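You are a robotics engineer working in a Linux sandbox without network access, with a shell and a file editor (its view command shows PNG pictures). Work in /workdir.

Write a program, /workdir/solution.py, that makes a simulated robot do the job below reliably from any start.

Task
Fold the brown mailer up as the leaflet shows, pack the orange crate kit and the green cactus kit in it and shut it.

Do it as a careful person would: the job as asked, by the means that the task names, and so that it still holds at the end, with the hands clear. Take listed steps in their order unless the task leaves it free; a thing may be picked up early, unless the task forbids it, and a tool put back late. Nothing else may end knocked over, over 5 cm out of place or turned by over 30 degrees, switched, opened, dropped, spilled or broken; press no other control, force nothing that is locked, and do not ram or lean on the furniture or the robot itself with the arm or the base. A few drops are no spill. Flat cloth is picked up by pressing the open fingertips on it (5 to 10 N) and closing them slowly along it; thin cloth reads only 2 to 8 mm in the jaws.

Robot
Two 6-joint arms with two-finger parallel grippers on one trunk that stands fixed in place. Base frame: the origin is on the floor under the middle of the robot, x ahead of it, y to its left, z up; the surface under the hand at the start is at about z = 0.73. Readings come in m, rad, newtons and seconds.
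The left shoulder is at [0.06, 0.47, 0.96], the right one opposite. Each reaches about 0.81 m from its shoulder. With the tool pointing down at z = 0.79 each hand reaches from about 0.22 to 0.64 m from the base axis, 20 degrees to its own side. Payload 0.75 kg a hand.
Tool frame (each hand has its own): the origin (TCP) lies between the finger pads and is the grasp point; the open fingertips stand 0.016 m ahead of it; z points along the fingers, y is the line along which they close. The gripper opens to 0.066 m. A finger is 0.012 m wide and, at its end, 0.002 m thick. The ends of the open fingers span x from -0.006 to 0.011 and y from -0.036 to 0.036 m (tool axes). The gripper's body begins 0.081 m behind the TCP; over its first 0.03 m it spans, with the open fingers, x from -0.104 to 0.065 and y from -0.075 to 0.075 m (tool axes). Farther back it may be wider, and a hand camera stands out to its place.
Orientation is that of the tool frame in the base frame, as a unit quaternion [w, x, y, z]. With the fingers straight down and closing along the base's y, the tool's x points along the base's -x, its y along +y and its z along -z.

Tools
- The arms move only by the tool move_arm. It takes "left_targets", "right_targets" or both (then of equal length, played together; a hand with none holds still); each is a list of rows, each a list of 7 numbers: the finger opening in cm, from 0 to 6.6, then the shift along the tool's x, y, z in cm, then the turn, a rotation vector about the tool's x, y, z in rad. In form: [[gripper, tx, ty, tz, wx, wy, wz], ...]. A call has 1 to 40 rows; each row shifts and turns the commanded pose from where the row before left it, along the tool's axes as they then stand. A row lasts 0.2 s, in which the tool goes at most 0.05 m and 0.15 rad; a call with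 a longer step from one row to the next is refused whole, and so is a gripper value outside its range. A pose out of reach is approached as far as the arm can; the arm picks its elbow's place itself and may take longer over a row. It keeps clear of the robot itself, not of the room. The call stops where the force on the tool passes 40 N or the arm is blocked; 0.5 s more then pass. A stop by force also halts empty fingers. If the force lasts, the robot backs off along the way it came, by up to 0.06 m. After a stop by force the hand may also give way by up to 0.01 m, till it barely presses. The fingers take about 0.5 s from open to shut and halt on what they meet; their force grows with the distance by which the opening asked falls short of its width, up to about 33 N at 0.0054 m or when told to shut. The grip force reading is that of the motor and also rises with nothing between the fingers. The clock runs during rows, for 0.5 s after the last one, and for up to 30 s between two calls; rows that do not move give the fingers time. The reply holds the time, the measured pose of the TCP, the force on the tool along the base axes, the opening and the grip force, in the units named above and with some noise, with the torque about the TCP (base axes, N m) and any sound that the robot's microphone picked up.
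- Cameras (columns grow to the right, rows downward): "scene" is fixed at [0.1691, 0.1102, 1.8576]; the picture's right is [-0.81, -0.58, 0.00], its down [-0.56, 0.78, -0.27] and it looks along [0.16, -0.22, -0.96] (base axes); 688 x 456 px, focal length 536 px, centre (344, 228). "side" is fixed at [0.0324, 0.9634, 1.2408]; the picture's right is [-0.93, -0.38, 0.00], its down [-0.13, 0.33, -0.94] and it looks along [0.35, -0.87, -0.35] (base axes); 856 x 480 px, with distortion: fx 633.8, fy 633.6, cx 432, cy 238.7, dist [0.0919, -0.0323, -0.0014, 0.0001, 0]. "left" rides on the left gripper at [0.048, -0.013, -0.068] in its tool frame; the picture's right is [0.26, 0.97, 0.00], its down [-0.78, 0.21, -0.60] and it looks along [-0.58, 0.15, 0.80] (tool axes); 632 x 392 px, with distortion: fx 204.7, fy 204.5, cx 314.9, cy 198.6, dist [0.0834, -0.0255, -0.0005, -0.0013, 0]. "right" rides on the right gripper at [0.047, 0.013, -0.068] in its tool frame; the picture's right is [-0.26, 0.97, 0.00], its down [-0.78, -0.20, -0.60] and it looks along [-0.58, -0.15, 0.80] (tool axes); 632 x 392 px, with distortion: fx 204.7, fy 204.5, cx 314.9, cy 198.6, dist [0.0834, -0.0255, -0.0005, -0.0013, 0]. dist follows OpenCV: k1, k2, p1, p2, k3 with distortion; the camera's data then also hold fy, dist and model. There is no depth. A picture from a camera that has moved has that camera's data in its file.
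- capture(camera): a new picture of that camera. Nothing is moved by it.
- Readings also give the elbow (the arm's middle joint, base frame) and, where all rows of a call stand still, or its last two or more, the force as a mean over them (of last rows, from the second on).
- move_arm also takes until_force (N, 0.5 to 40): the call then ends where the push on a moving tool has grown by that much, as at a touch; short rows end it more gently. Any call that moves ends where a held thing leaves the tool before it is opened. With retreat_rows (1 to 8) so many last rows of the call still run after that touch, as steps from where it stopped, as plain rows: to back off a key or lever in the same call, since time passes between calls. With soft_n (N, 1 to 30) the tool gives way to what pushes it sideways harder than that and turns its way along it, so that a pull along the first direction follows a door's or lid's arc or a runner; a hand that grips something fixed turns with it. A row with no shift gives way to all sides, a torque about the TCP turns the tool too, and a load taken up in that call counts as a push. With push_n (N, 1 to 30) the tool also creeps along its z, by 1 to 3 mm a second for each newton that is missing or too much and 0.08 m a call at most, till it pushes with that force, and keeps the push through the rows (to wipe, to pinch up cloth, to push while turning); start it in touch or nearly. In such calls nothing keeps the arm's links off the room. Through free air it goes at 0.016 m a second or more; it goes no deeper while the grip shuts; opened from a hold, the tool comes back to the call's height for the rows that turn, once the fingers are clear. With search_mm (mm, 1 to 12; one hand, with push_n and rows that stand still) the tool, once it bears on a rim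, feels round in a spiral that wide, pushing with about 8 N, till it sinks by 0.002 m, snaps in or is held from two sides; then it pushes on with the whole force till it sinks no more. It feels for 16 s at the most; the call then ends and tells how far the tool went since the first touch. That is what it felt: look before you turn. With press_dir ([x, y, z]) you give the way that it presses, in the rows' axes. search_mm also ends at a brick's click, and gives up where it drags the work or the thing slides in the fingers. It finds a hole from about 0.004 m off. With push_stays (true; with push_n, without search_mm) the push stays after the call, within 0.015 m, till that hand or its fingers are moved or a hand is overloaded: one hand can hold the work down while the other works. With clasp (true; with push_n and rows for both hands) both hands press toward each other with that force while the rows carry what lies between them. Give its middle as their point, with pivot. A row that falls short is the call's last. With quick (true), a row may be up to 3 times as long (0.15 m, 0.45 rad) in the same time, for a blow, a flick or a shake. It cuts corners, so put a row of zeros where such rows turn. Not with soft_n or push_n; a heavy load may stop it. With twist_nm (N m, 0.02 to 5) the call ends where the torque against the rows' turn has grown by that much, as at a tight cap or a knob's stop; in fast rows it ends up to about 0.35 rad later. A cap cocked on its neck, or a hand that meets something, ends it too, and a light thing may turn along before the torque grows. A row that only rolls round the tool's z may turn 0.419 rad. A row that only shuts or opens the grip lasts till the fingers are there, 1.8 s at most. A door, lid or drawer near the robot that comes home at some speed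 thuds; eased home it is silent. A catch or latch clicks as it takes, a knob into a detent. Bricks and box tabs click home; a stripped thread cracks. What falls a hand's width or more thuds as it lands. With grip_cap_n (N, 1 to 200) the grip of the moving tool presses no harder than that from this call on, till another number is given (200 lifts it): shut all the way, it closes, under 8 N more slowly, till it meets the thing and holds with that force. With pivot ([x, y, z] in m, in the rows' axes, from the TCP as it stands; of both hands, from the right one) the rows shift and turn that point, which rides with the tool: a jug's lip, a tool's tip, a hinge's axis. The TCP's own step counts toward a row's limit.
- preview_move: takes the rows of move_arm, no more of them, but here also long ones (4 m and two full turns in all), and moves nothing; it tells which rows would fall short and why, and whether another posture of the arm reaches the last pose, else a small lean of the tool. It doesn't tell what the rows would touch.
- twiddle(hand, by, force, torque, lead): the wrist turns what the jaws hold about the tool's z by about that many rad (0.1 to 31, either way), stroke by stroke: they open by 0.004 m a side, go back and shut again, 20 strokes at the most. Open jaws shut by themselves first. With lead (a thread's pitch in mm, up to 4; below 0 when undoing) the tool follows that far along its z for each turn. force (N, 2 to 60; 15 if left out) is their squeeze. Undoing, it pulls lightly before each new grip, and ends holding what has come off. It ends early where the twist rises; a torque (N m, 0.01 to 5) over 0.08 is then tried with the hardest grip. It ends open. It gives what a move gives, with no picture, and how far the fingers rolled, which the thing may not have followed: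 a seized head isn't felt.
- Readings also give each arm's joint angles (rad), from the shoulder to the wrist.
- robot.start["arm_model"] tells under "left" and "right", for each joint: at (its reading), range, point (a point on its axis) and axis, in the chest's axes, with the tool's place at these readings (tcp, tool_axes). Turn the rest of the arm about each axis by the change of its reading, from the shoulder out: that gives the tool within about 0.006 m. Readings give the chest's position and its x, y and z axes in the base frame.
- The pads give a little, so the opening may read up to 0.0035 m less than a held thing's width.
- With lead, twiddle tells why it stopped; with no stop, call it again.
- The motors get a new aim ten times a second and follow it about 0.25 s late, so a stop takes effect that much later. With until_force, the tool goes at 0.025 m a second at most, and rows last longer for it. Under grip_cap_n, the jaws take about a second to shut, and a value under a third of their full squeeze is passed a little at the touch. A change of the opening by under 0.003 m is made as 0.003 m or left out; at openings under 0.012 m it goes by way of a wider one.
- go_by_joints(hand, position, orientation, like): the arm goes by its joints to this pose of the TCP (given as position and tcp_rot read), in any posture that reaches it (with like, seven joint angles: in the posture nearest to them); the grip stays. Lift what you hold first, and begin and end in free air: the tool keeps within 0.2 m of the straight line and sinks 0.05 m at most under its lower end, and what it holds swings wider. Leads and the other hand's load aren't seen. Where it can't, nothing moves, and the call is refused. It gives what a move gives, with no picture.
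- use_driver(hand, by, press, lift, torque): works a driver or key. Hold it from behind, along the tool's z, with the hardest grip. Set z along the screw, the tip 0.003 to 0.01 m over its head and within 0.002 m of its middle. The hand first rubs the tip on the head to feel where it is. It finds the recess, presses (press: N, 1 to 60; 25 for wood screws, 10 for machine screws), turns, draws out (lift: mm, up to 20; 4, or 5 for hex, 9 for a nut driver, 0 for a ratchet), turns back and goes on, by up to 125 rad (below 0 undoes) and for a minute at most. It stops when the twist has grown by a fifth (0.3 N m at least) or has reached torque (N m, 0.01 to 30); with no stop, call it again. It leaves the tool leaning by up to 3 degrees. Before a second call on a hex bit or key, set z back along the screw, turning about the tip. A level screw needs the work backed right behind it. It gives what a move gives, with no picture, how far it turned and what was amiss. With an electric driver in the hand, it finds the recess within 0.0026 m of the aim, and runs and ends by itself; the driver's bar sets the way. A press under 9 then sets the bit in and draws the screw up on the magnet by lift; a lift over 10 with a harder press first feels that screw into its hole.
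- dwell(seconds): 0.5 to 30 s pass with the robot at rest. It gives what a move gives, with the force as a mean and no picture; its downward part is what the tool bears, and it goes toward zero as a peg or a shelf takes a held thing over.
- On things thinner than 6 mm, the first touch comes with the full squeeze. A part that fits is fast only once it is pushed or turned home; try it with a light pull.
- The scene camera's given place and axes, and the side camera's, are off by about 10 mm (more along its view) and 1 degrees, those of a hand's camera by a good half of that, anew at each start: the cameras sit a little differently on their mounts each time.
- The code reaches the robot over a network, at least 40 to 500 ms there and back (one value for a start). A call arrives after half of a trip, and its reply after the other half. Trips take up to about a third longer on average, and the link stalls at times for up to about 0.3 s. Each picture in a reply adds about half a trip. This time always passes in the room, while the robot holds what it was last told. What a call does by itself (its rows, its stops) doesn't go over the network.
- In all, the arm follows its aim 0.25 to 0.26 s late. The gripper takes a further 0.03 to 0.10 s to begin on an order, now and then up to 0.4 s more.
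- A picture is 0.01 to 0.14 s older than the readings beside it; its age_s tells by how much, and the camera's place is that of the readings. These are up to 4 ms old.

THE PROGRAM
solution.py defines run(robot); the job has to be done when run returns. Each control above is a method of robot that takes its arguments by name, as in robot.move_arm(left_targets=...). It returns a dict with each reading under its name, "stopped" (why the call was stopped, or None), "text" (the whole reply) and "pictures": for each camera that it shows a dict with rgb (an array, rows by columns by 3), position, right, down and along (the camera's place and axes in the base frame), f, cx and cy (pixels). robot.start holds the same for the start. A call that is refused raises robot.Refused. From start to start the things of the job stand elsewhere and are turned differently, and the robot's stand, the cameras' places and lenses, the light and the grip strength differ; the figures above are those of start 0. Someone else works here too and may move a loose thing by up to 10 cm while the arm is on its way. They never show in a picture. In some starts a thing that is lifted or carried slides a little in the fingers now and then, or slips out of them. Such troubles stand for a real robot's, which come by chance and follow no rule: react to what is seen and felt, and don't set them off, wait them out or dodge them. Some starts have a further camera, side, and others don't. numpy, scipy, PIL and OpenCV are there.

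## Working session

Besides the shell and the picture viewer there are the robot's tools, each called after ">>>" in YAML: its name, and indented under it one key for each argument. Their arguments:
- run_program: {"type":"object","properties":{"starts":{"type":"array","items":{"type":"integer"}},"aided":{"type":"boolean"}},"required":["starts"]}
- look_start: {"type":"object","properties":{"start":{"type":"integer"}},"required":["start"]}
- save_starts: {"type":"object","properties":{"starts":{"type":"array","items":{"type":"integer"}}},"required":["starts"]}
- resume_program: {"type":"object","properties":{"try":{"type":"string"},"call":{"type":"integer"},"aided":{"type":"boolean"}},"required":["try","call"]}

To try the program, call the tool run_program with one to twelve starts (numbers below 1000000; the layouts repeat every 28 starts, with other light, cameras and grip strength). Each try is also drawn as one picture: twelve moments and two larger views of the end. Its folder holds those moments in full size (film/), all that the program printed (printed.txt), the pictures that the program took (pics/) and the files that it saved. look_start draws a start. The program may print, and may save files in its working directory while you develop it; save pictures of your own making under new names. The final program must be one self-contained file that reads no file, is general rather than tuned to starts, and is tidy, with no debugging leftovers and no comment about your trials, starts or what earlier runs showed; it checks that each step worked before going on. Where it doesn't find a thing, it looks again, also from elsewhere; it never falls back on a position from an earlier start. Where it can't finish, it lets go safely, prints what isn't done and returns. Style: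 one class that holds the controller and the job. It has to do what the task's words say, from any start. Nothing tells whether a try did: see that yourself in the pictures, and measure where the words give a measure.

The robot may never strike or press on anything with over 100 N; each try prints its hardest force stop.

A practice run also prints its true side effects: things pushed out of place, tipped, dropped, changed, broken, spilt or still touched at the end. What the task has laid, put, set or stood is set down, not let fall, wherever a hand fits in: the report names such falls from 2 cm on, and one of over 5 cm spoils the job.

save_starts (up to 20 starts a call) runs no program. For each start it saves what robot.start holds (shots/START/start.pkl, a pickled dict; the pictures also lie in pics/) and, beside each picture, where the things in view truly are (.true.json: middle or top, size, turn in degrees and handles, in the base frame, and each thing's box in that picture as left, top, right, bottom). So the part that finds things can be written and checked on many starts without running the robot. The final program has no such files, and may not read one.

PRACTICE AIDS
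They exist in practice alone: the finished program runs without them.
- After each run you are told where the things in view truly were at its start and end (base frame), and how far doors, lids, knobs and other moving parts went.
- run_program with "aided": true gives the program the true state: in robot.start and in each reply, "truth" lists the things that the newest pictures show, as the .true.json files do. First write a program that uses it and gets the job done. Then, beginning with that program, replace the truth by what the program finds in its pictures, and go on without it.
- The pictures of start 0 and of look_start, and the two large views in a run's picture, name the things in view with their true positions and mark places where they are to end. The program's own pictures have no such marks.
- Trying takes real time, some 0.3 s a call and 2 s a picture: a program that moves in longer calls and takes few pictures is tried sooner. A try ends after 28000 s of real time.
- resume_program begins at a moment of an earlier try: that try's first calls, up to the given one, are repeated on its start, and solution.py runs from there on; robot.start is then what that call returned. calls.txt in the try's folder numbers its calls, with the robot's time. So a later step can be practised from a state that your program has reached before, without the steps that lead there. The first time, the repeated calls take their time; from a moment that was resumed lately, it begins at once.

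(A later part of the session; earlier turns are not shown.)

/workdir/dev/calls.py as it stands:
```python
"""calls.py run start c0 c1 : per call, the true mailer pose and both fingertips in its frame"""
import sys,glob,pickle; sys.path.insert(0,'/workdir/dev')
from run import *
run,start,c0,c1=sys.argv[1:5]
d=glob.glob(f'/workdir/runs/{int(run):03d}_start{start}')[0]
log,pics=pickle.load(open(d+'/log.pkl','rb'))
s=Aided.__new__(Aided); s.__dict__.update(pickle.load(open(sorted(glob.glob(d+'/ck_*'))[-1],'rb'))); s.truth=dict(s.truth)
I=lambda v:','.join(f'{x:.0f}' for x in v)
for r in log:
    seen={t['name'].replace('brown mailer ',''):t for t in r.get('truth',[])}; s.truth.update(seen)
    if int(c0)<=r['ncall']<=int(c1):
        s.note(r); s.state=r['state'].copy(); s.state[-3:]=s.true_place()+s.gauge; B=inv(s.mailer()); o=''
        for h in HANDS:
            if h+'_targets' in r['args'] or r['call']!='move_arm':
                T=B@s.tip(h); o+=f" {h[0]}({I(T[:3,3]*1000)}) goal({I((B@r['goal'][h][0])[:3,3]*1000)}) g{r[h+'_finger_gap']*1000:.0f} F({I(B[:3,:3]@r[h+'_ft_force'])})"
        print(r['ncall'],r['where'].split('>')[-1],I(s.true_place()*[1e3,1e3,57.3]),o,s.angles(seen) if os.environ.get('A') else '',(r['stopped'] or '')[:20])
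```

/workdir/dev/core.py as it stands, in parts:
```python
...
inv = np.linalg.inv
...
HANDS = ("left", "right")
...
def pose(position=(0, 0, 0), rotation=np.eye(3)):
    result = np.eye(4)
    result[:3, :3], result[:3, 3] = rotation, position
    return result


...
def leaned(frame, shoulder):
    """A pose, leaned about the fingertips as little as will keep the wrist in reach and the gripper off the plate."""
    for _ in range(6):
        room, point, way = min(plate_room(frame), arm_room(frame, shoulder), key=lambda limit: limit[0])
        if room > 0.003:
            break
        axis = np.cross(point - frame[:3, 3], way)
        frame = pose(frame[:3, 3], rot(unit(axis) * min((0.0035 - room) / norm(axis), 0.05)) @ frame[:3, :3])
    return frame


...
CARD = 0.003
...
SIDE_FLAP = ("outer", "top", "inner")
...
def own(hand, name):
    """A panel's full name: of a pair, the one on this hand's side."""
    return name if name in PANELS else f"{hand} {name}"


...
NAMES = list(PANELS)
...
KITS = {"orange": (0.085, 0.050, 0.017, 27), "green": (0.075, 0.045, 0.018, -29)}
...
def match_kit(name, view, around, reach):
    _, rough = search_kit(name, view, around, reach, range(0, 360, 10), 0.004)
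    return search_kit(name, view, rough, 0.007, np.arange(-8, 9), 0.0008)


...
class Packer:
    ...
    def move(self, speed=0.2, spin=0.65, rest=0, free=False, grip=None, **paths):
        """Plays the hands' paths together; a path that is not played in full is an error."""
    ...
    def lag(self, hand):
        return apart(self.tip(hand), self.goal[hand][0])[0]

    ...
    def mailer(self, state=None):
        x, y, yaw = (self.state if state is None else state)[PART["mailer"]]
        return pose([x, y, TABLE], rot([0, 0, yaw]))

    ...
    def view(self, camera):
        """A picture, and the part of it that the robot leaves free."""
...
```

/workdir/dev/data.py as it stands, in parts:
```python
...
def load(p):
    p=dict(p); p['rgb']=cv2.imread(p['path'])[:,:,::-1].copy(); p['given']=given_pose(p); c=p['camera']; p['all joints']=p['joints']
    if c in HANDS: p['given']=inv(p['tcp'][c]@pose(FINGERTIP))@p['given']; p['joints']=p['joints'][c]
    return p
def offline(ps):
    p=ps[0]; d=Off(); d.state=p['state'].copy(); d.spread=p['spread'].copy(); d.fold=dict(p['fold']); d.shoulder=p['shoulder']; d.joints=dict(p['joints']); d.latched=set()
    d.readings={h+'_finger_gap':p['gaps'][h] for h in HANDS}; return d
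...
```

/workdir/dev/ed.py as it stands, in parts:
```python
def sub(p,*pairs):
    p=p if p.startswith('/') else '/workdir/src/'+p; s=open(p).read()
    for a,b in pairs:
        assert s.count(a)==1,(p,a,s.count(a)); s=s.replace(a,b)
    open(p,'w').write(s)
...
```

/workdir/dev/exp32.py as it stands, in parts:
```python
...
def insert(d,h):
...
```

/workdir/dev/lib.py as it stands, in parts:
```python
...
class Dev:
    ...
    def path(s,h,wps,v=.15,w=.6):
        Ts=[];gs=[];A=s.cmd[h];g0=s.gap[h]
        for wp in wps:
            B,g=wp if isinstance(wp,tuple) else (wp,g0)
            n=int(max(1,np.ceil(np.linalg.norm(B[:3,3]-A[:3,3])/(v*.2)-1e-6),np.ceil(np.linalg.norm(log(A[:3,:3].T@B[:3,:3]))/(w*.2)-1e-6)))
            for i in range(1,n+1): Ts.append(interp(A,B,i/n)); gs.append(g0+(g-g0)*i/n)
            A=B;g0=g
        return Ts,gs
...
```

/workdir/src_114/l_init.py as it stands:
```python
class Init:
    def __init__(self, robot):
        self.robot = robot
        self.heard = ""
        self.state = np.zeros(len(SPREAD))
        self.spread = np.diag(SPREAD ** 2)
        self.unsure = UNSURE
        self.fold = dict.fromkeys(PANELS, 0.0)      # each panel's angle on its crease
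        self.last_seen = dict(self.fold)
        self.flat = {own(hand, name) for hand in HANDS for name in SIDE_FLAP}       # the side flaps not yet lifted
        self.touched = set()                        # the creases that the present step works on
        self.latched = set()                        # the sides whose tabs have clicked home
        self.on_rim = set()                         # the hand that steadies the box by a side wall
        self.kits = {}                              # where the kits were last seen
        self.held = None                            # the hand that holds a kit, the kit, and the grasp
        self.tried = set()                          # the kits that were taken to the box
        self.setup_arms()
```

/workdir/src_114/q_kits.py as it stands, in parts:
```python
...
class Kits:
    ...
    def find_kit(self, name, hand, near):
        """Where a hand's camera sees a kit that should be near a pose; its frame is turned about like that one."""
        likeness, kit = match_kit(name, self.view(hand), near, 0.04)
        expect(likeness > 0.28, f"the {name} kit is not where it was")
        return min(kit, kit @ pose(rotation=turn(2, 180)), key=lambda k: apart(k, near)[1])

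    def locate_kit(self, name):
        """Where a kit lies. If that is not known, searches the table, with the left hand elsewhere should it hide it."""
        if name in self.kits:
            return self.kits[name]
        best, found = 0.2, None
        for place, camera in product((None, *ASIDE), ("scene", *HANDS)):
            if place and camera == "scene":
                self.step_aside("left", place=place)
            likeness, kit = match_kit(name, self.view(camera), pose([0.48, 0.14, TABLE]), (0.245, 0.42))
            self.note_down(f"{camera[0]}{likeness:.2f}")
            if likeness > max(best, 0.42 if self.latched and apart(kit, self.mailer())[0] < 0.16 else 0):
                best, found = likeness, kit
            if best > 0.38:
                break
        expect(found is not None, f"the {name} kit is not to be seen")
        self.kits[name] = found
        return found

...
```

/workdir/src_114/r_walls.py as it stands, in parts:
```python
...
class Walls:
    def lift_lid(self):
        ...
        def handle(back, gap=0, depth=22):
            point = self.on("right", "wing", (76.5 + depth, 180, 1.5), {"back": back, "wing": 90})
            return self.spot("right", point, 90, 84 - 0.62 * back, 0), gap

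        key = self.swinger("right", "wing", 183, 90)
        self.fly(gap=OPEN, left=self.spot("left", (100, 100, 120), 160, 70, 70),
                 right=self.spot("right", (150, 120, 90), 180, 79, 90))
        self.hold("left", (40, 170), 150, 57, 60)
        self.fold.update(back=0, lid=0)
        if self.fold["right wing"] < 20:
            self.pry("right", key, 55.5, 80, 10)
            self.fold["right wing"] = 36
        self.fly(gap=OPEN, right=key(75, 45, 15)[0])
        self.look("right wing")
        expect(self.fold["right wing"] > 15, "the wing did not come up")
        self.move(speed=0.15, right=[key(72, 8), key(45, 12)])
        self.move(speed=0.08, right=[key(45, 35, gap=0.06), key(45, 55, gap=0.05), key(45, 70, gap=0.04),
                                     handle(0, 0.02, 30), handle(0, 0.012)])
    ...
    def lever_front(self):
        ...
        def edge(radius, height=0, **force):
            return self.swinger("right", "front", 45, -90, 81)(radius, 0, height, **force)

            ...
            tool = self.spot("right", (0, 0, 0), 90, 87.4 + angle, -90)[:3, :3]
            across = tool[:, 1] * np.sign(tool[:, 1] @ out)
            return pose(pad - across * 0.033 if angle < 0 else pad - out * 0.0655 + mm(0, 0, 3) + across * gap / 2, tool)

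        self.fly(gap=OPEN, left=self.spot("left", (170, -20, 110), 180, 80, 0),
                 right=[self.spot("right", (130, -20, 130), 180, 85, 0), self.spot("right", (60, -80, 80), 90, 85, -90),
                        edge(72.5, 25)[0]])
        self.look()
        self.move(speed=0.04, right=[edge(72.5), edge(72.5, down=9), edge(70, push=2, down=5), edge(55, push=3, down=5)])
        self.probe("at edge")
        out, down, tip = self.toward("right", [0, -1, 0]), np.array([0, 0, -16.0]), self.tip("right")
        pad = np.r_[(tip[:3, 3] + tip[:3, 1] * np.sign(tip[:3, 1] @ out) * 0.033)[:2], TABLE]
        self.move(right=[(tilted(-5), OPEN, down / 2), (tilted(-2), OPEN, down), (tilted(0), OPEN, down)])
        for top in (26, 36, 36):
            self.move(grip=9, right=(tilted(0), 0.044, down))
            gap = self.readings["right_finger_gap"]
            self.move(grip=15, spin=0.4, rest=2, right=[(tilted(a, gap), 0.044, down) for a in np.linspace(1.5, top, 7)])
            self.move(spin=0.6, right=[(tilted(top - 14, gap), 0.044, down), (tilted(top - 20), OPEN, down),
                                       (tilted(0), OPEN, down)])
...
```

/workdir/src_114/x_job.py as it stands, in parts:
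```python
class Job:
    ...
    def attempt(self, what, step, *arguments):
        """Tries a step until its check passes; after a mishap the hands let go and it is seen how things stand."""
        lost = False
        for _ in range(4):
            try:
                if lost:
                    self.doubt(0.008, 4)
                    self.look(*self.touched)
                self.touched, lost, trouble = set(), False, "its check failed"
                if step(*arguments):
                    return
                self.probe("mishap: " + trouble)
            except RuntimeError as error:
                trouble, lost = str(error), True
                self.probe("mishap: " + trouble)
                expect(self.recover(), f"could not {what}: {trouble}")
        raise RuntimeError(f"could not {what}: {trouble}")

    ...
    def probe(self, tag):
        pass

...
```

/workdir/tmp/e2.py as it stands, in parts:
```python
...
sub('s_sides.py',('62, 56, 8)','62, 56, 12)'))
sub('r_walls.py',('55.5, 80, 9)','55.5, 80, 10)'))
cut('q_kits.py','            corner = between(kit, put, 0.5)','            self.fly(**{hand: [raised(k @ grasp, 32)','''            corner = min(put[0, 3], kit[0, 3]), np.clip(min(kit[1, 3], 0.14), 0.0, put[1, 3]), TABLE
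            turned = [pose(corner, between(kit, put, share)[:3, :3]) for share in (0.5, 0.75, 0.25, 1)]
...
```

```bash
cd /workdir; sed -n 5,43p runs/114_start228/log.txt | cut -c1-220; cat dev/trk.py; sed -n 1,30p src/d_edges.py | grep -n "SIDE_FLAP\|NAMES\|UNSURE"; grep -n "SIDE_FLAP =\|NAMES =\|UNSURE =" src/*.py
```

```text
== 2 move the kits aside (call 24, 31s, real 80s cpu 5s)
   s0.40   locate_kit orange [463. 139.] err [-1.1 -0.1] tilt 0
   s0.45   locate_kit green [452.   6.] err [-2.3 -0.9] tilt 0
   locate_kit orange [463. 139.] err [-1.1 -0.1] tilt 0
   find_kit orange [465. 136.] err [ 0.5 -3.3] tilt 0
   locate_kit orange [345. 290.] err [ 0.4 -0.5] tilt 0
   locate_kit green [452.   6.] err [-2.3 -0.9] tilt 0
   find_kit green [454.   4.] err [-0.8 -2.6] tilt 0
   locate_kit green [345. 410.] err [6.4 3.5] tilt 0
== 3 lay the blank square (call 47, 80s, real 186s cpu 7s)
51 86s look9 <genexpr>>press_blank:1345 q0.24  | 300,-251,-121 
57 94s look10 <genexpr>>press_blank:1356 q0.28  | 370,-79,-116 
61 100s look11 <genexpr>>press_blank:1345 q0.19  | 370,-79,-116 
67 108s look12 <genexpr>>press_blank:1356 q0.23 B~3 | 368,-70,-107 
71 112s look13 <genexpr>>press_blank:1345 q0.11 B~12 | 368,-70,-107 
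77 123s look14 <genexpr>>press_blank:1356 q0.12 F~6 B~20 | 359,-73,-99 
81 131s look15 <genexpr>>press_blank:1345 q0.12 F~12 B~20 | 359,-73,-99 
87 142s look16 <genexpr>>press_blank:1356 q0.13 F~13 B~21 | 352,-66,-94 
91 150s look17 <genexpr>>press_blank:1345 q0.12 F~13 B~22 | 352,-66,-94 
97 161s look18 <genexpr>>press_blank:1356 q0.14 F~13 B~24 lbe~-7 | 347,-54,-91 
== 4 calibrate the arms (call 98, 165s, real 415s cpu 48s)
   s0.41   r0.53   r0.33   r0.51   r0.40   r0.50   r0.60   l0.50   l0.45   l0.48   l0.56   l0.45   l0.57117 184s   calibrated le0,-2,-1 g66.0 re2,2,1 g65.5 | 347,-54,-91 
   gauge [-4.9 -2.7  0. ]
== 5 lift the lid (call 118, 188s, real 462s cpu 51s)
123 192s look19 lift_lid>hold:1124 q0.13 B~11 T~-29 lw~-15 | 347,-54,-91 
128 197s look20 lift_lid>pry:1207 q0.11 B~7 T~-24 lw~-15 rw~-16 | 347,-54,-91 
130 205s   squeezed le9,-5,1 g0.0 re-51,-35,-6 g65.5 | 343,-59,-91 
   hoped 0.136 unchanged 0.137 True
136 211s look21 lift_lid:1570 q0.14 B~12 L~-8 T~-22 lw~-20 rw~-20 | 342,-59,-91 
136 211s   mishap: the wing did not come up le8,-6,1 g0.0 re5,3,-5 g65.5 | 342,-59,-91 
   hoped 0.272 unchanged 0.271 False
146 223s look22  q0.28 rw~-5 | 340,-58,-91 
151 229s look23 lift_lid>hold:1124 q0.20 B~3 | 340,-58,-91 
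156 234s look24 lift_lid>pry:1207 q0.17  | 341,-58,-91 
158 239s   squeezed le3,-1,1 g0.0 re-2,-1,-1 g66.0 | 341,-58,-91 
   hoped 0.190 unchanged 0.140 True
164 245s look25 lift_lid:1570 q0.19  | 341,-58,-91 rw=39
172 256s look26 lift_lid>hold:1124 q0.21  | 340,-58,-91 rw=90
   hoped 0.260 unchanged 0.197 True
"""trk.py run:start[:look,look] ... : the tracker on recorded looks; prints errors above thresholds"""
import sys; sys.path.insert(0,'/workdir/dev')
from data import *
GAUGE={133:(-.4,-6.1),123:(1.5,-1.3)}
def setup(ps,run,start):
    d=offline(ps); by={p['camera']:p for p in ps}
    def cap(c):
        p=load(by[c]); p['seen']=features(p['rgb']); return p
    d.capture=cap; d.unsure=ps[0].get('unsure',(.015,rad(6)) if 'press_blank' in ps[0]['where'] else UNSURE)
    d.latched=ps[0].get('latched',{h for h in HANDS if d.fold[h+' inner']>90 and d.fold[h+' top']>70})
    d.flat,d.last_seen=ps[0].get('flat'),ps[0].get('last_seen'); d.said=''
    def nd(t): d.said=t
    d.note_down=nd
    return d
def one(a):
    run,start,k,ps=a; ps[0]['names']=tuple(n for n in ps[0]['names'] if n!=os.environ.get('DROP')); d=setup(ps,run,start); R=np.random.default_rng(k); J=float(os.environ.get('JIT',0))
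    for n in ps[0]['names'] if J else ():
        if n!='floor' and not d.latched or n in('lid','tuck') or 'wing' in n or(n.split()[0] not in d.latched and ' ' in n): d.fold[n]=max(d.fold[n]+J*R.choice([-1,1])*(.3 if 'top' in n else 1),RANGE[n.split()[-1]][0])
    if J: d.state[-3:]+=R.uniform(-1,1,3)*[.007,.007,.06]
    if os.environ.get('FAR'): d.state[-3:]+=R.uniform(-1,1,3)*[.08,.08,.5]
    f0=dict(d.fold); s0=d.state[-3:].copy(); t=time.process_time()
    place,T=truth(ps); views=[with_edges(d.view(c)) for c in('scene','left','right')]; d.track(views,ps[0]['names'])
    if place is None: return f'{run}:{k} no truth',None,{}
    g=np.r_[ps[0].get('gauge',np.array(GAUGE.get(start,(0,0)))/1000)[:2],0]
    e=d.state[-3:]-g-place; e0=s0-g-place; e=np.r_[e[:2]*1000,np.degrees(wrap(e[2]))]; e0=np.r_[e0[:2]*1000,np.degrees(wrap(e0[2]))]
    A={n:d.fold[n]-v for n,v in T.items()}
    bad=' '.join(f"{SHORT[n]}{'*' if n in ps[0]['names'] else ''}:{f0[n]:.0f}>{d.fold[n]:.0f}({T[n]:.0f})" for n in T if abs(A[n])>(2.5 if n in('front','back') else 6))
    if len(sys.argv)==2 and sys.argv[1].count(':')==2:
        ims=[]
        for v in views:
            sc=v['camera']=='scene'; raw,im=overlay(d,v,2.2 if sc else 1,(632,392),both=False)
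            if not sc:
                c=pixels(v,apply(v['back']@d.mailer(),np.array((0,.02,.04)))); raw,im=overlay(d,v,1,(632,392),both=False,at=(316,196))
            ims.append(im)
        cv2.imwrite(f'/workdir/tmp/trk{k}.png',np.hstack(ims))
    return f"{run}:{k} {ps[0]['where'].split('>')[-1].split(':')[0][:11]} {e0.round(0).astype(int)}>{e} q{d.likeness:.2f} {bad} {d.said[6:].replace('unchanged ','')}",e,A
if __name__=='__main__':
    import multiprocessing as mp
    jobs=[]
    for a in sys.argv[1:]:
        run,start,*ks=a.split(':'); L,_=looks(run,start)
        if ks and '-' in ks[0]: lo,hi=map(int,ks[0].split('-')); ks=[k for k in L if lo<=k<=hi]
        else: ks=list(map(int,ks[0].split(','))) if ks else list(L)
        seen=dict.fromkeys(PANELS,0.)
        for k in sorted(L):
            p=L[k][0]; p.setdefault('last_seen',dict(seen)); p.setdefault('flat',{own(h,n) for h in HANDS for n in SIDE_FLAP if not any(p['fold'][own(h,m)] for m in SIDE_FLAP)}); seen.update(truth(L[k])[1])
        jobs+=[(run,int(start),k,L[k]) for k in ks if L[k][0]['names'] or not os.environ.get('NAMED')]
    t=time.time(); R=mp.Pool(2).map(one,jobs,1); lim=float(os.environ.get('LIM',0))
    for l,e,A in R:
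        if e is None or max(abs(e)*[1,1,2])>=lim or '(' in l: print(l)
    E=np.array([e for _,e,_ in R if e is not None]); print('n',len(E),'median',np.median(E,0),'mad',np.median(abs(E-np.median(E,0)),0),f'{(time.time()-t)*2/len(R):.1f}s each')
    if len(sys.argv)==2 and sys.argv[1].count(':')==2 and len(jobs)<5: cv2.imwrite('/workdir/tmp/a.png',cv2.resize(np.vstack([cv2.imread(f'/workdir/tmp/trk{j[2]}.png') for j in jobs]),None,fx=.84,fy=.84,interpolation=cv2.INTER_AREA))
3:NAMES = list(PANELS)
5:PARENTS = np.array([NAMES.index(parent or "floor") for parent, *_ in PANELS.values()])
6:BEYOND = sum(np.linalg.matrix_power(np.triu(np.eye(len(NAMES))[PARENTS].T, 1), n) for n in (1, 2, 3))   # what hangs on each
11:LIMITS = np.array([RANGE[name.split()[-1]] for name in NAMES[1:]])
src/b_mailer.py:35:SIDE_FLAP = ("outer", "top", "inner")
src/b_mailer.py:36:UNSURE = (0.004, rad(2.5))           # how far the mailer may have crept between two looks
src/d_edges.py:3:NAMES = list(PANELS)
```

```bash
cd /workdir; python3 - <<'EOF'
import sys; sys.path.insert(0,'dev')
from ed import *
sub('l_init.py',('''        self.flat = {own(hand, name) for hand in HANDS for name in SIDE_FLAP}       # the side flaps not yet lifted''','''        self.flat = set(NAMES[1:])                  # the creases that cannot have been bent yet'''))
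sub('r_walls.py',('''        self.fold.update(back=0, lid=0)
''','''        self.flat = {own(hand, name) for hand in HANDS for name in SIDE_FLAP}
        self.fold.update(back=0, lid=0)
'''),
('''        self.move(speed=0.04, right=[edge(72.5), edge(72.5, down=9), edge(70, push=2, down=5), edge(55, push=3, down=5)])
        self.probe("at edge")
''','''        self.move(speed=0.04, right=[edge(72.5), edge(72.5, down=9), edge(70, push=2, down=5)])
        for push, down in ((3, 5), (4, 2), (5, -1), (6, -4), (7, -7)):
            self.move(speed=0.04, right=edge(55, push=push, down=down))
            self.probe("at edge")
            if self.lag("right") < 0.0085:
                break
'''))
sub('q_kits.py',('likeness > 0.28','likeness > 0.22'),('best, found = 0.2, None','best, found = 0.25, None'))
sub('x_job.py',('for _ in range(4):','for _ in range(6):'))
EOF
python3 dev/build.py; sed -i "s/^    d.flat,d.last_seen=ps\[0\].get('flat'),ps\[0\].get('last_seen'); d.said=''/    d.flat,d.last_seen=ps[0].get('flat'),ps[0].get('last_seen'); d.said=''\n    if os.environ.get('FLAT'): d.flat=set(NAMES[1:]); d.fold=dict.fromkeys(PANELS,0.)/" dev/trk.py; python3 dev/trk.py 114:228:11-20; FLAT=1 python3 dev/trk.py 114:228:11-20;  cat > tmp/inbox.py <<'EOF'
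import sys; sys.path.insert(0,'/workdir/dev')
from data import *
import multiprocessing as mp
def one(s):
    L,P=pickle.load(open(f'/workdir/runs/114_start{s}/log.pkl','rb')); o=''
    for p in P:
        p['dir']=f'/workdir/runs/114_start{s}'; p['path']=p['dir']+'/'+p['file']
        if 'in_box' in p['where']:
            d=offline([p]); d.capture=lambda c:load(p); v=d.view(p['camera']); floor=d.mailer()@pose([0,0,CARD])
            for n in KITS:
                l,k=match_kit(n,v,floor,.06); o+=f" {n[0]}{p['camera'][0]}{l*100:.0f}({','.join(f'{x:.0f}' for x in (inv(floor)@k)[:2,3]*1000)})"
            o+=' |'
    return s,o
for r in mp.Pool(2).map(one,sys.argv[1:],1): print(*r)
EOF
python3 tmp/inbox.py 266 224 226 228 230 236 237 241 247 250 251; grep -h -o "held [0-9.]* \[[^]]*\]" runs/114_start*/log.txt | tr '\n' ';'
```

```text
114:11 press_blank [0 1 0]>[-0.6  1.  -0.1] q0.19  
114:12 press_blank [-21  -8  15]>[-0.9  0.8  0.1] q0.23 B:2>3(0) 
114:13 press_blank [-1  1  0]>[-1.2  0.8  0.2] q0.11 B:3>12(0) lbe:-6>-7(0) 
114:14 press_blank [-14  -5   7]>[-1.2 -1.  -0.5] q0.12 F:1>6(0) B:12>20(0) lbe:-7>-7(0) 
114:15 press_blank [-1 -1  0]>[-0.9  1.2 -0.5] q0.12 F:6>12(0) B:20>20(0) lbe:-7>-7(0) 
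114:16 press_blank [-8 -5  3]>[-1.3  1.2  0.5] q0.13 F:12>13(0) B:20>21(0) lbe:-7>-7(0) 
114:17 press_blank [-1  1  0]>[-1.3  1.4  0.4] q0.12 F:13>13(0) B:21>22(0) lfe:-5>-6(0) lbe:-7>-7(0) 
114:18 press_blank [-3  0  1]>[-1.4  0.9 -0.3] q0.14 F:13>13(0) B:22>24(0) lfe:-6>-6(0) lbe:-7>-7(0) 
114:19 hold [0 0 0]>[-1.2 -1.7  0. ] q0.13 B:24>11(0) L:-20>-6(-0) T:-29>-29(0) lw:-4>-15(0) lbe:-7>-6(0) 
114:20 pry [-1 -2  0]>[-1.4 -1.1 -0.1] q0.11 B:0>7(-0) T:-29>-24(0) lw:-15>-15(0) lbe:-6>-6(0) rw:-4>-16(0) 
n 10 median [-1.2  0.9 -0.1] mad [0.1 0.3 0.3] 5.9s each
114:11 press_blank [0 1 0]>[-0.8  0.5 -0.1] q0.20  
114:12 press_blank [-21  -8  15]>[-0.8  1.   0.1] q0.22  
114:13 press_blank [-1  1  0]>[-1.1  0.9  0.2] q0.20  
114:14 press_blank [-14  -5   7]>[-0.1  1.3 -0.6] q0.22  
114:15 press_blank [-1 -1  0]>[-0.3  1.5 -0.6] q0.20  
114:16 press_blank [-8 -5  3]>[-0.4  1.3  0.2] q0.22  
114:17 press_blank [-1  1  0]>[-1.1  0.9  0.3] q0.18  
114:18 press_blank [-3  0  1]>[-0.6  1.1 -0.2] q0.23  
114:19 hold [0 0 0]>[-0.1  1.1  0. ] q0.17  
114:20 pry [-1 -2  0]>[-0.2  1.9 -0.1] q0.16  
n 10 median [-0.5  1.1 -0. ] mad [0.3 0.2 0.2] 2.3s each
266  os59(23,5) gs0(-67,-65) | os56(30,5) gs39(-28,6) |
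224  os53(18,2) gs0(-67,-65) | os57(30,6) gs50(-30,4) |
226  os54(26,4) gs0(-67,-65) | os53(33,5) gs44(-27,7) |
228  os63(25,5) gs4(21,-2) | os61(32,6) gs61(-28,6) |
230  os64(26,4) gs0(-67,-65) | os62(30,5) gs56(-28,6) |
236  os63(26,6) gs0(-67,-65) | os61(29,6) gs37(-29,6) |
237  os61(26,6) gs0(-67,-65) | os59(32,7) gs52(-27,5) |
241  os60(24,8) gs4(31,61) | os60(30,8) gs54(-28,7) |
247  os68(25,6) gs0(-67,-65) | os66(31,6) gs59(-29,6) |
250  os63(24,7) gs0(-67,-65) | os63(30,10) gs57(-28,6) |
251  os58(24,8) gs4(29,2) | os56(31,9) gs55(-28,6) |
held 0.61 [-0.8 -0.8];held 0.55 [-0.   0.8];held 0.59 [0.8 4. ];held 0.51 [0.  4.8];held 0.61 [-0.8  0.8];held 0.52 [-0.8  3.2];held 0.62 [-1.6  3.2];held 0.55 [-0.8  1.6];held 0.64 [-0.   1.6];held 0.48 [0.  1.6];held 0.64 [-0.8  4.8];held 0.49 [-0.   1.6];held 0.69 [-0.  4.];held 0.58 [0. 0.];held 0.63 [0.8 0.8];held 0.57 [0.8 0.8];held 0.56 [0.8 5.6];held 0.55 [0.8 2.4];held 0.65 [0.8 3.2];held 0.56 [0.8 1.6];held 0.36 [1.6 7.2];held 0.56 [0.8 3.2];
```

```bash
cd /workdir; for s in 247 266 224 226 228 230 236 237 241 250 251; do echo "-- $s"; tail -5 runs/114_start$s/log.txt | grep -E "shut_lid|covered" | cut -c1-230; done; n=$(grep "== 18" runs/114_start247/log.txt | grep -o "call [0-9]*" | cut -d' ' -f2); A=1 python3 dev/calls.py 114 247 $n $((n+60)) | cut -c1-250
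```

```text
-- 247
617 996s look75 shut_lid>tuck_in:2077 q0.27  | 378,-17,-89 F=90 B=90 T=123 lo=90 lt=81 li=99 lw=91 lfe=90 lbe=90 rt=81 rw=92
628 1017s look76 shut_lid:2121 q0.38 L~88 T~90 | 371,-18,-92 lo=90 lt=81 li=99 lw=91 lfe=90 lbe=90 ro=90 rt=81 ri=98 rw=92 rfe=90 rbe=90
   covered 1.06
-- 266
661 973s look87 shut_lid>tuck_in:2077 q0.24 E-3,0,-0 T~101 | 378,-16,-89 F=90 T=122 lo=90 lt=82 li=97 lw=90 lfe=90 lbe=90 rt=80 rw=89
672 990s look88 shut_lid:2121 q0.30 L~87 T~91 | 373,-17,-91 lo=90 lt=82 li=97 lw=90 lfe=90 ro=90 rt=80 ri=99 rw=89 rfe=90 rbe=90
   covered 1.06
-- 224
700 1019s look88 shut_lid>tuck_in:2077 q0.24  | 369,-20,-93 F=90 B=90 L=3 T=122 lo=90 lt=81 li=98 lw=89 lfe=90 lbe=90 rt=81 rw=90
711 1036s look89 shut_lid:2121 q0.32 L~88 T~88 | 366,-19,-94 lo=90 lt=81 li=98 lw=89 lfe=90 lbe=90 ro=90 rt=81 ri=98 rw=90 rfe=90
   covered 1.08
-- 226
637 929s look82 shut_lid>tuck_in:2077 q0.26  | 374,-16,-89 F=90 B=90 T=123 lo=90 lt=81 li=98 lw=90 lfe=90 lbe=90 rt=82 rw=90
648 946s look83 shut_lid:2121 q0.35 L~88 T~89 | 366,-19,-92 lo=90 lt=81 li=98 lw=90 lfe=90 lbe=90 ro=90 rt=82 ri=97 rw=90 rfe=90 rbe=90
   covered 1.09
-- 228
696 1028s look91 shut_lid>tuck_in:2077 q0.27  | 381,-10,-90 F=90 B=90 T=120 lo=90 lt=82 li=97 lw=91 lfe=90 lbe=90 rt=81 rw=93
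707 1046s look92 shut_lid:2121 q0.34 L~87 T~93 | 374,-13,-93 lo=90 lt=82 li=97 lw=91 lfe=90 lbe=90 ro=90 rt=81 ri=98 rw=93 rfe=90 rbe=90
   covered 1.05
-- 230
637 929s look80 shut_lid>tuck_in:2077 q0.28  | 365,-13,-90 F=90 B=90 T=122 lo=90 lt=80 li=99 lw=90 lfe=90 lbe=90 rt=82 rw=89
648 946s look81 shut_lid:2121 q0.36 L~87 T~92 | 355,-15,-92 lo=90 lt=80 li=99 lw=90 lfe=90 lbe=90 ro=90 rt=82 ri=98 rw=89 rfe=90 rbe=90
   covered 1.04
-- 236
693 1096s look86 shut_lid>tuck_in:2077 q0.23  | 371,-9,-88 F=90 B=90 L=5 T=122 lo=90 lt=84 li=96 lw=92 lfe=90 lbe=90 rt=82 rw=90
704 1115s look87 shut_lid:2121 q0.34 L~86 T~92 | 369,-10,-89 lo=90 lt=84 li=96 lw=92 lfe=90 lbe=90 ro=90 rt=82 ri=97 rw=90 rfe=90 rbe=90
   covered 1.06
-- 237
685 996s look88 shut_lid>tuck_in:2077 q0.26 T~102 | 380,-16,-89 F=90 B=90 T=122 lo=90 lt=81 li=99 lw=91 lfe=90 lbe=90 rt=82 rw=92
696 1013s look89 shut_lid:2121 q0.33 L~86 T~91 | 375,-17,-91 lo=90 lt=81 li=99 lw=92 lfe=90 lbe=90 ro=90 rt=82 ri=97 rw=92 rfe=90 rbe=90
   covered 1.07
-- 241
667 1197s look91 shut_lid>tuck_in:2077 q0.26 T~104 | 375,-14,-90 F=90 B=90 L=-3 T=121 lo=90 lt=81 li=98 lw=92 lfe=90 lbe=90 rt=82 rw=92
678 1218s look92 shut_lid:2121 q0.34 L~87 T~91 | 368,-16,-93 lo=90 lt=81 li=98 lw=92 lfe=90 lbe=90 ro=90 rt=82 ri=97 rw=91 rfe=90 rbe=90
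   covered 1.05
-- 250
643 1038s look84 shut_lid>tuck_in:2077 q0.29  | 366,-21,-90 F=90 B=90 T=119 lo=90 lt=82 li=98 lw=90 lfe=90 lbe=90 rt=82 rw=90
654 1056s look85 shut_lid:2121 q0.36 L~87 T~91 rw~98 | 357,-24,-94 lo=90 lt=82 li=98 lw=90 lfe=90 ro=90 rt=82 ri=97 rw=90 rfe=90 rbe=90
   covered 1.06
-- 251
638 1246s look83 shut_lid>tuck_in:2077 q0.25  | 373,-17,-88 F=90 B=89 T=122 lo=90 lt=82 li=97 lw=92 lfe=90 lbe=90 rt=81 rw=92
649 1268s look84 shut_lid:2121 q0.32 L~87 T~90 | 370,-17,-89 lo=90 lt=82 li=97 lw=92 lfe=90 lbe=90 ro=90 rt=81 ri=98 rw=92 rfe=90 rbe=90
   covered 1.19
612  378,-17,-89  l(-85,-17,68) goal(-88,-20,67) g44 F(-3,-2,19) r(190,-13,160) goal(190,-13,160) g40 F(-4,7,-2) F=90 B=89 L=-7 T=50 lo=90 lt=81 li=99 lw=91 lfe=90 lbe=90 rt=81 rw=92 
613 tuck_in:2073 378,-17,-89  r(22,75,224) goal(22,78,227) g62 F(10,-11,-2) F=90 B=89 L=-7 T=50 lo=90 lt=81 li=99 lw=91 lfe=90 lbe=90 rt=81 rw=92 
614 tuck_in:2074 378,-17,-89  r(24,49,157) goal(22,52,161) g40 F(-4,6,-0) F=90 B=90 T=124 lo=90 lt=81 li=99 lw=91 lfe=90 lbe=90 rt=81 rw=92 
618 tuck_in:2081 378,-17,-89  r(24,12,142) goal(22,10,143) g40 F(-8,8,2) F=90 B=91 L=15 T=122 lo=90 lt=81 li=99 lw=91 lfe=90 lbe=90 rt=81 rw=92 
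619 tuck_in:2081 378,-17,-89  r(24,-13,110) goal(22,-17,110) g41 F(-1,1,8) F=90 L=43 T=125 lo=90 lt=81 li=99 lw=91 lfe=90 lbe=90 rt=81 ri=98 rw=92 
620 tuck_in:2081 378,-17,-89  r(23,-15,81) goal(22,-26,76) g41 F(6,-7,10) F=90 L=68 T=137 lo=90 lt=81 li=99 lw=91 lfe=90 lbe=90 rt=81 ri=98 rw=92 
621 tuck_in:2084 376,-18,-91  r(24,-27,77) goal(22,-39,77) g66 F(5,-2,5) F=90 L=74 T=102 lo=90 lt=81 li=99 lw=91 lfe=90 lbe=90 rt=81 rw=92 rfe=90 
622 leave_rim:2017 375,-18,-91  l(-132,-27,107) goal(-133,-27,107) g44 F(6,6,-6) F=90 L=74 T=102 lo=90 lt=81 lw=91 ro=90 rt=81 ri=98 rw=92 rfe=90 rbe=90 
623 shut_lid:2116 371,-18,-92  r(25,-29,64) goal(23,-36,64) g66 F(8,-4,12) F=89 B=91 L=91 T=88 lo=90 lt=81 ro=90 rt=81 ri=98 rw=92 rfe=90 rbe=90 
624 lift:1130 371,-18,-92  r(25,-29,142) goal(23,-36,144) g66 F(1,1,-5) F=89 L=88 T=91 lo=90 lt=81 li=99 lw=91 lfe=90 lbe=90 rt=81 ri=98 rw=92 
625 stand_by:1113 371,-18,-92  l(-191,-13,161) goal(-191,-13,160) g41 F(-0,1,-5) r(190,8,159) goal(188,9,160) g40 F(-6,8,-1) lo=90 lt=81 li=99 lw=91 lfe=90 lbe=90 ro=90 rt=81 ri=98 rw=92 rfe=90 rbe=90 
630  371,-18,-92  l(-191,-12,163) goal(-191,-13,160) g41 F(1,0,-3) r(190,8,159) goal(188,9,160) g40 F(-5,6,-2) lo=90 lt=81 li=99 lw=91 lfe=90 lbe=90 ro=90 rt=81 ri=98 rw=92 rfe=90 rbe=90 
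```

```bash
cd /workdir; cat src/b_mailer.py src/d_edges.py; awk 'length>120{print FILENAME": "FNR": "length}' src/*.py
```

```text
# The mailer's own frame lies under the middle of its floor: x to the right, y to the lid.
# A panel: the panel it hangs on, a point and the axis of its crease, its outline in the flat blank (mm).
def mirrored(half):
    return half + [(-x, y) for x, y in half[::-1]]


def make_panels():
    panels = {
        "floor": (None, (0, 0), (0, 0), mirrored([(88, -56.5), (88, 56.5)])),
        "front": ("floor", (0, -56.5), (-1, 0),
                  mirrored([(3, -109.5), (8, -112), (11, -120), (85, -120), (85, -56.5)])),
        "back": ("floor", (0, 56.5), (1, 0), mirrored([(85, 56.5), (85, 119.5)])),
        "lid": ("back", (0, 119.5), (1, 0), mirrored([(76.5, 119.5), (76.5, 229.5)])),
        "tuck": ("lid", (0, 229.5), (1, 0),
                 mirrored([(73, 229.5), (73, 264), (71, 274), (66, 280), (60, 284), (51, 286)])),
    }
    ear = [(85, 59.5), (134, 59.5), (138, 64), (138, 101), (113, 115), (85, 117)]
    wing = [(76.5, 122), (90, 124), (100, 130), (112, 142), (122, 154), (132, 169), (132, 203), (76.5, 222)]
    for hand, side in SIDE.items():
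        for name, parent, outline in (
                ("outer", "floor", [(88, -57), (151, -57), (151, 57), (88, 57)]),
                ("top", hand + " outer", [(151, -53.5), (158, -53.5), (158, 53.5), (151, 53.5)]),
                ("inner", hand + " top", [(158, -53.5), (220, -50.5), (220, 50.5), (158, 53.5)]),
                ("front ear", "front", [(x, -y) for x, y in ear]),
                ("back ear", "back", ear),
                ("wing", "lid", wing)):
            panels[f"{hand} {name}"] = (parent, (side * outline[0][0], 0), (0, -side),
                                        [(side * x, y) for x, y in outline])
    return panels


PANELS = make_panels()
CARD = 0.003
LATCHED = {"outer": 90, "top": 80, "inner": 99, "front ear": 89.5, "back ear": 89.5}     # a finished side
SIDE_FLAP = ("outer", "top", "inner")
UNSURE = (0.004, rad(2.5))           # how far the mailer may have crept between two looks
HINGE = np.array([56.5, 64.5])       # y and z of the lid's hinge in the finished box


def own(hand, name):
    """A panel's full name: of a pair, the one on this hand's side."""
    return name if name in PANELS else f"{hand} {name}"


def panel_frames(fold):
    """For each panel, the map from the flat blank to where the crease angles (degrees) put it."""
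    frames = {}
    for name, (parent, point, axis, _) in PANELS.items():
        crease = mm(*point, 1.5)
        swing = pose(crease, rot(np.r_[axis, 0] * rad(fold.get(name, 0)))) @ pose(-crease)
        frames[name] = frames[parent] @ swing if parent else np.eye(4)
    return frames


def folded(name, point, fold):
    """Where a point of a panel (mm, in the flat blank) goes with these crease angles."""
    return apply(panel_frames(fold)[name], np.divide(point, 1000)) * 1000


def corners(name, height=CARD):
    outline = np.array(PANELS[name][3]) / 1000
    return np.c_[outline, np.full(len(outline), height)]


# The flat blank as it looks from above, on a grid.
CELL = 0.0015
GRID = np.dstack(np.meshgrid(np.arange(-170, 171) * CELL, np.arange(-100, 214) * CELL, CARD))


def painted(outlines):
    """Share of each grid cell that these outlines (mm) cover."""
    fine = 4
    image = np.zeros((GRID.shape[0] * fine, GRID.shape[1] * fine), np.uint8)
    for outline in outlines:
        cells = (np.array(outline) / 1000 - GRID[0, 0, :2]) / CELL
        cv2.fillPoly(image, [np.round((cells * fine + (fine - 1) / 2) * 16).astype(np.int32)], 255, shift=4)
    return cv2.resize(image, GRID.shape[1::-1], interpolation=cv2.INTER_AREA).astype(np.float32) / 255


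def blur(image, sigma):
    return cv2.GaussianBlur(image, (0, 0), sigma)


def make_template():
    """Pinkness and brightness of the blank: card is pinker than wood, creases and slots are dark."""
    def bar(x0, x1, y0, y1):
        return [(x0, y0), (x1, y0), (x1, y1), (x0, y1)]

    creases = [bar(-half, half, y - 2, y + 2) for half, y in ((88, -56.5), (88, 56.5), (77, 119.5), (73, 229.5))]
    slots, slits = [], []
    for s in (-1, 1):
        creases += [bar(s * x - 2, s * x + 2, y0, y1) for x, y0, y1 in (
            (88, -57, 57), (151, -55, 55), (158, -54, 54), (85, 59, 118), (85, -118, -59), (76.5, 122, 222))]
        for t in (-1, 1):
            slots.append(bar(s * 78.7, s * 83.3, t * 18, t * 42))
            slits.append(bar(s * 86, s * 135, t * 57.3, t * 59.2))
    card = painted([panel[3] for panel in PANELS.values()] + slits)
    crease = blur(painted(creases), 1)
    return card + 0.5 * crease, -0.12 * crease - 0.5 * painted(slots + slits)


TEMPLATE = make_template()
# Following the mailer as it is folded: the edges of its panels are matched with those in the pictures.
# A shape is the mailer's x, y and yaw, then each panel's angle on its crease (rad), in this order.
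NAMES = list(PANELS)
LABELS = np.argmax([painted([panel[3]]) for panel in PANELS.values()] + [np.full(GRID.shape[:2], 0.4)], 0)
PARENTS = np.array([NAMES.index(parent or "floor") for parent, *_ in PANELS.values()])
BEYOND = sum(np.linalg.matrix_power(np.triu(np.eye(len(NAMES))[PARENTS].T, 1), n) for n in (1, 2, 3))   # what hangs on each
DIRECTIONS, EDGE_STEP = 16, 0.005
# How far a crease can turn either way, by the last word of its panel's name.
RANGE = {"front": (0, 130), "back": (0, 110), "lid": (-35, 96), "tuck": (-30, 125), "outer": (0, 96), "top": (0, 95),
         "inner": (-25, 110), "ear": (-60, 120), "wing": (-25, 120)}
LIMITS = np.array([RANGE[name.split()[-1]] for name in NAMES[1:]])


def make_edges():
    """Points on both rims of every panel's free edges: the panel, the point, the edge's direction, the way out."""
    rows = []
    for number, (name, (parent, point, axis, _)) in enumerate(PANELS.items()):
        outline = corners(name, 0)
        for a, b in zip(outline, np.roll(outline, -1, 0)):
            if parent and norm(np.cross([a, b] - mm(*point, 0), np.r_[axis, 0])) < 0.001:
                continue
            along, count = unit(b - a), int(norm(b - a) / EDGE_STEP + 0.5)
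            out = np.cross(along, [0, 0, 1])
            out *= np.sign(out @ (a - outline.mean(0)))
            for share in (np.arange(count) + 0.5) / max(count, 1):
                rows += [(number, a + share * (b - a) + [0, 0, z], along, out) for z in (0, CARD)]
    return [np.array(column) for column in zip(*rows)]


OWNER, EDGE, ALONG, OUTWARD = make_edges()


def shape_frames(shapes):
    """For each shape, the frames of all panels."""
    frames = np.tile(np.eye(4), (len(shapes), len(NAMES), 1, 1))
    frames[:, 0, :3, :3] = Rotation.from_rotvec(np.outer(shapes[:, 2], [0, 0, 1])).as_matrix()
    frames[:, 0, :2, 3], frames[:, 0, 2, 3] = shapes[:, :2], TABLE
    for number, (parent, point, axis, _) in list(enumerate(PANELS.values()))[1:]:
        swing = frames[:, number]
        swing[:, :3, :3] = Rotation.from_rotvec(np.outer(shapes[:, 2 + number], np.r_[axis, 0])).as_matrix()
        swing[:, :3, 3] = mm(*point, 1.5) - swing[:, :3, :3] @ mm(*point, 1.5)
        frames[:, number] = frames[:, NAMES.index(parent)] @ swing
    return frames


def placed(frames, chosen, points):
    """The chosen ones of the edges' points, where each shape's frames put them."""
    mine = frames[:, OWNER[chosen]]
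    return np.einsum("knij,nj->kni", mine[..., :3, :3], points[chosen]) + mine[..., :3, 3]


def in_sight(frames, chosen):
    """Which edge points no panel hides; the frames are given in the camera's."""
    back = inv(frames)
    eyes = back[..., :3, 3]
    sight = eyes[:, OWNER[chosen]] - EDGE[chosen]
    points = placed(frames, chosen, EDGE)
    clear = (sight[..., 2] * (EDGE[chosen, 2] - CARD / 2) > 0) | (np.sum(sight * OUTWARD[chosen], -1) > 0)
    for number in range(len(NAMES)):
        here = points @ back[:, number, :3, :3].transpose(0, 2, 1) + eyes[:, number, None]
        depth, height = here[..., 2] - CARD / 2, eyes[:, number, None, 2] - CARD / 2
        crossing = here + (eyes[:, number, None] - here) * (depth / (depth - height + 1e-9))[..., None]
        column, row = np.moveaxis(np.clip((crossing - GRID[0, 0])[..., :2] / CELL + 0.5, 0, np.subtract(LABELS.shape[::-1], 1)), -1, 0)
        clear &= (depth * height > 0) | (LABELS[row.astype(int), column.astype(int)] != number) | (OWNER[chosen] == number)
    return clear & (points[..., 2] > 0.02)


def edge_maps(seen):
    """For each direction, how clearly an edge with that normal runs through each pixel."""
    span = np.dstack(np.meshgrid(*2 * [np.arange(-5.0, 6)]))
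    normals = [ray(180 * k / DIRECTIONS) for k in range(DIRECTIONS)]
    power = 0
    for channel, width, least in ((1, 0.65, 0.014), (0, 1.3, 0.004)):
        slopes, image = [], seen[..., channel].copy()
        for normal in normals:
            across, along = span @ normal, span @ [-normal[1], normal[0]]
            kernel = across * np.exp(-(across / width) ** 2 / 2 - (along / 2.6) ** 2 / 2)
            slopes.append(cv2.filter2D(image, -1, kernel / np.sum(kernel * across)) ** 2)
        grain = np.median(np.max(slopes, 0)[::4, ::4][seen[::4, ::4, 2] > 0].tolist() + [0])
        clutter = [blur(slopes[k - DIRECTIONS // 2], 3) for k in range(DIRECTIONS)]
        power = power + np.array(slopes) / np.float32(least ** 2 + 6 * grain + 3 * np.array(clutter))
    maps, best = [], power.max(0)
    for plane, normal in zip(power, normals):
        beside = [cv2.warpAffine(plane, np.c_[np.eye(2), step * normal], plane.shape[::-1]) for step in (-1, 1)]
        maps.append((plane >= np.maximum(*beside)) * (plane > 0.7 * best) * plane / (plane + 1))
    return np.array(maps, np.float32)


def with_edges(view):
    """A view with its edges, sharp and softened, and with how far its camera may be off."""
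    width, slack = (2.2, mm(1.2, 1.2, 1.2, 4, 4, 4)) if view["camera"] in HANDS else (1.0, mm(0.8, 0.8, 0.8, 0.1, 0.1, 0.1))
    sharp = edge_maps(features(view["rgb"])) * view["free"]
    soft = [np.minimum(blur(plane, width) * 2.5 * width, 1) for plane in sharp]
    soft = np.array([(plane - 0.7 * blur(plane, 6) - 0.1) * view["free"] for plane in soft])
    return dict(view, sharp=sharp, soft=soft, width=width, slack=slack)


def look_up(maps, at, normal=None):
    """Values at pixels; of a stack of edge maps, from the one for this normal."""
    column, row = (np.clip(at[..., i] + 0.5, 0, maps.shape[-1 - i] - 1).astype(int) for i in (0, 1))
    if normal is None:
        return maps[row, column]
    direction = np.round(np.arctan2(normal[..., 1], normal[..., 0]) / np.pi * DIRECTIONS).astype(int)
    return maps[direction % DIRECTIONS, row, column]


def project(view, frames, chosen):
    """Pixels of edge points, the edges' normals there, and how much each point is worth."""
    frames = view["back"] @ frames
    at = pixels(view, placed(frames, chosen, EDGE))
    step = pixels(view, placed(frames, chosen, EDGE + EDGE_STEP * ALONG)) - at
    length = norm(step, axis=-1) + 1e-6
    return at, step[..., ::-1] * [1, -1] / length[..., None], np.minimum(length / 6, 1)


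def shown(view, shape):
    """The edge points that should show in a view."""
    frames, every = shape_frames(shape[None]), np.arange(len(EDGE))
    return every[in_sight(view["back"] @ frames, every)[0]]


def surprise(deviation):
    return 2 * np.log1p(np.square(deviation) / 2)


def search_place(views, shape, trust, shift, swing):
    """The shape at its best place within a shift and a swing; `trust` weighs the panels' edges."""
    coarse = 1 + (shift > 0.02) + (shift > 0.06)
    span = np.linspace(-1, 1, 2 * int(shift / 0.002 / coarse) + 1)
    shifts = np.dstack(np.meshgrid(span, span, 0)).reshape(-1, 3)
    every = [shown(view, shape)[::2 * coarse - 1] for view in views]
    maps = [view["soft"] if coarse == 1 else np.array([blur(plane, 0.7 * coarse * view["width"]) * coarse ** 2
                                                       for plane in view["soft"]]) for view in views]
    best = (-np.inf, shape)
    for share in np.linspace(-1, 1, 2 * int(swing / 0.015 / coarse) + 1):
        turned = shape + np.eye(len(shape))[2] * share * swing
        frames, score = shape_frames(turned[None]), -surprise(3 * np.hypot(norm(shifts, axis=1), share))
        for view, chosen, soft in zip(views, every, maps):
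            _, normal, worth = project(view, frames, chosen)
            points = placed(view["back"] @ frames, chosen, EDGE) + shift * shifts[:, None] @ view["back"][:3, :3].T
            score = score + look_up(soft, pixels(view, points), normal) @ (worth[0] * trust[OWNER[chosen]])
        if score.max() > best[0]:
            best = score.max(), turned + np.r_[shift * shifts[score.argmax(), :2], np.zeros(len(shape) - 2)]
    return best[1]


def search_angle(views, shape, number, angles, cost, trust):
    """The shape with one crease at the best of these angles; `trust` weighs the panels' edges."""
    shapes = np.tile(shape, (len(angles), 1))
    shapes[:, 2 + number] = angles
    frames, chosen = shape_frames(shapes), np.flatnonzero(trust[OWNER] > 0)
    score = -cost - 1e3 * (placed(frames, chosen, EDGE)[..., 2].min(1) < TABLE - 0.004)
    for view in views:
        at, normal, worth = project(view, frames, chosen)
        worth = worth * in_sight(view["back"] @ frames, chosen) * trust[OWNER[chosen]]
        score = score + np.sum(look_up(view["soft"], at, normal) * worth, 1)
    return shapes[score.argmax()]


def refine(views, shape, expected, spread, widths):
    """Draws a shape onto the edges nearest to its own; each camera may give a little too."""
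    count, reach = len(shape), np.arange(-7.0, 8)
    slack = np.concatenate([view["slack"] for view in views])
    nudges = np.zeros(len(slack))
    every = [shown(view, shape) for view in views]
    for width in widths:
        frames = shape_frames(shape + np.vstack([np.zeros(count), 1e-5 * np.eye(count)]))
        offset = np.r_[expected - shape, -nudges]
        prior = 1 / (np.r_[spread, slack] ** 2 + offset ** 2 / 4)
        information, pull = np.diag(prior), prior * offset
        for i, (view, chosen) in enumerate(zip(views, every)):
            own_part = slice(6 * i, 6 * i + 6)
            backs = [nudge(nudges[own_part] + step) @ view["back"] for step in np.vstack([np.zeros(6), 1e-5 * np.eye(6)])]
            at, normal, worth = project(dict(view, back=backs[0]), frames, chosen)
            moved = pixels(view, placed(np.array(backs)[1:, None] @ frames[0], chosen, EDGE))
            slopes = np.sum((np.vstack([at[1:], moved]) - at[0]) * normal[0], -1).T / 1e-5
            jacobian = np.zeros((len(chosen), len(pull)))
            jacobian[:, :count], jacobian[:, count:][:, own_part] = slopes[:, :count], slopes[:, count:]
            found = look_up(view["sharp"], at[0] + reach[:, None, None] * normal[0], normal[0]).T
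            found = found * np.exp(-(reach / (width * view["width"])) ** 2 / 2)
            total = found.sum(1) + 1e-6
            weight = 0.4 * worth[0] * total / (total + 0.4) * look_up(view["free"], at[0])
            information += jacobian.T @ (jacobian * weight[:, None])
            pull += jacobian.T @ (weight * (found @ reach) / total)
        step = np.linalg.solve(information, pull)
        shape, nudges = shape + step[:count], nudges + step[count:]
    return shape


def likeness_of(views, shape):
    """How much better than by chance a shape's edges show in the views."""
    frames, size, found = shape_frames(shape[None]), 20, 0
    for view in views:
        chosen = shown(view, shape)
        at, normal, worth = project(view, frames, chosen)
        size += np.sum(worth * look_up(view["free"], at))
        found += np.sum(worth * look_up(view["soft"], at, normal))
    return found / size


def fit_shape(views, shape, expected, slack):
    """From about the right place, finds the creases one by one from the floor outward, then fits all together."""
    spread, shape = np.r_[0.02, 0.02, 0.2, rad(slack[1:])], np.r_[shape[:3], expected[3:]]
    for again in (False, True):
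        for number in np.flatnonzero(slack > 1):
            angles = np.arange(*LIMITS[number - 1], 1.5)
            off = (angles - np.degrees(expected[2 + number])) / slack[number]
            near = np.abs(off) < np.abs(off).min() + 5
            trust = BEYOND[number] * np.where(again | (slack < 4), 1, 0.2) + np.eye(len(NAMES))[number]
            shape = search_angle(views, shape, number, rad(angles[near]), surprise(off[near]), trust)
        if not again:
            shape = search_place(views, shape, np.ones(len(NAMES)), 0.0081, rad(4))
        shape = refine(views, shape, expected, spread, (1.2, 1, 0.8, 0.6) if again else (1.4, 1.2))
    return shape
src/d_edges.py: 6: 124
src/d_edges.py: 63: 135
src/d_edges.py: 64: 123
src/d_edges.py: 91: 124
src/d_edges.py: 173: 122
src/e_labels.py: 1: 122
src/e_labels.py: 43: 121
src/m_motion.py: 27: 122
src/n_tracking.py: 14: 124
src/p_blank.py: 10: 123
src/p_blank.py: 35: 123
src/p_blank.py: 118: 122
src/q_kits.py: 30: 121
src/q_kits.py: 87: 121
src/q_kits.py: 96: 121
src/q_kits.py: 129: 125
src/q_kits.py: 168: 121
src/q_kits.py: 181: 131
src/r_walls.py: 1: 121
src/r_walls.py: 3: 123
src/r_walls.py: 56: 121
src/r_walls.py: 74: 121
src/r_walls.py: 79: 123
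src/r_walls.py: 103: 123
src/r_walls.py: 124: 121
src/s_sides.py: 63: 132
src/s_sides.py: 85: 140
src/s_sides.py: 110: 130
src/s_sides.py: 141: 124
src/s_sides.py: 165: 127
src/s_sides.py: 178: 124
src/v_lid.py: 113: 124
```

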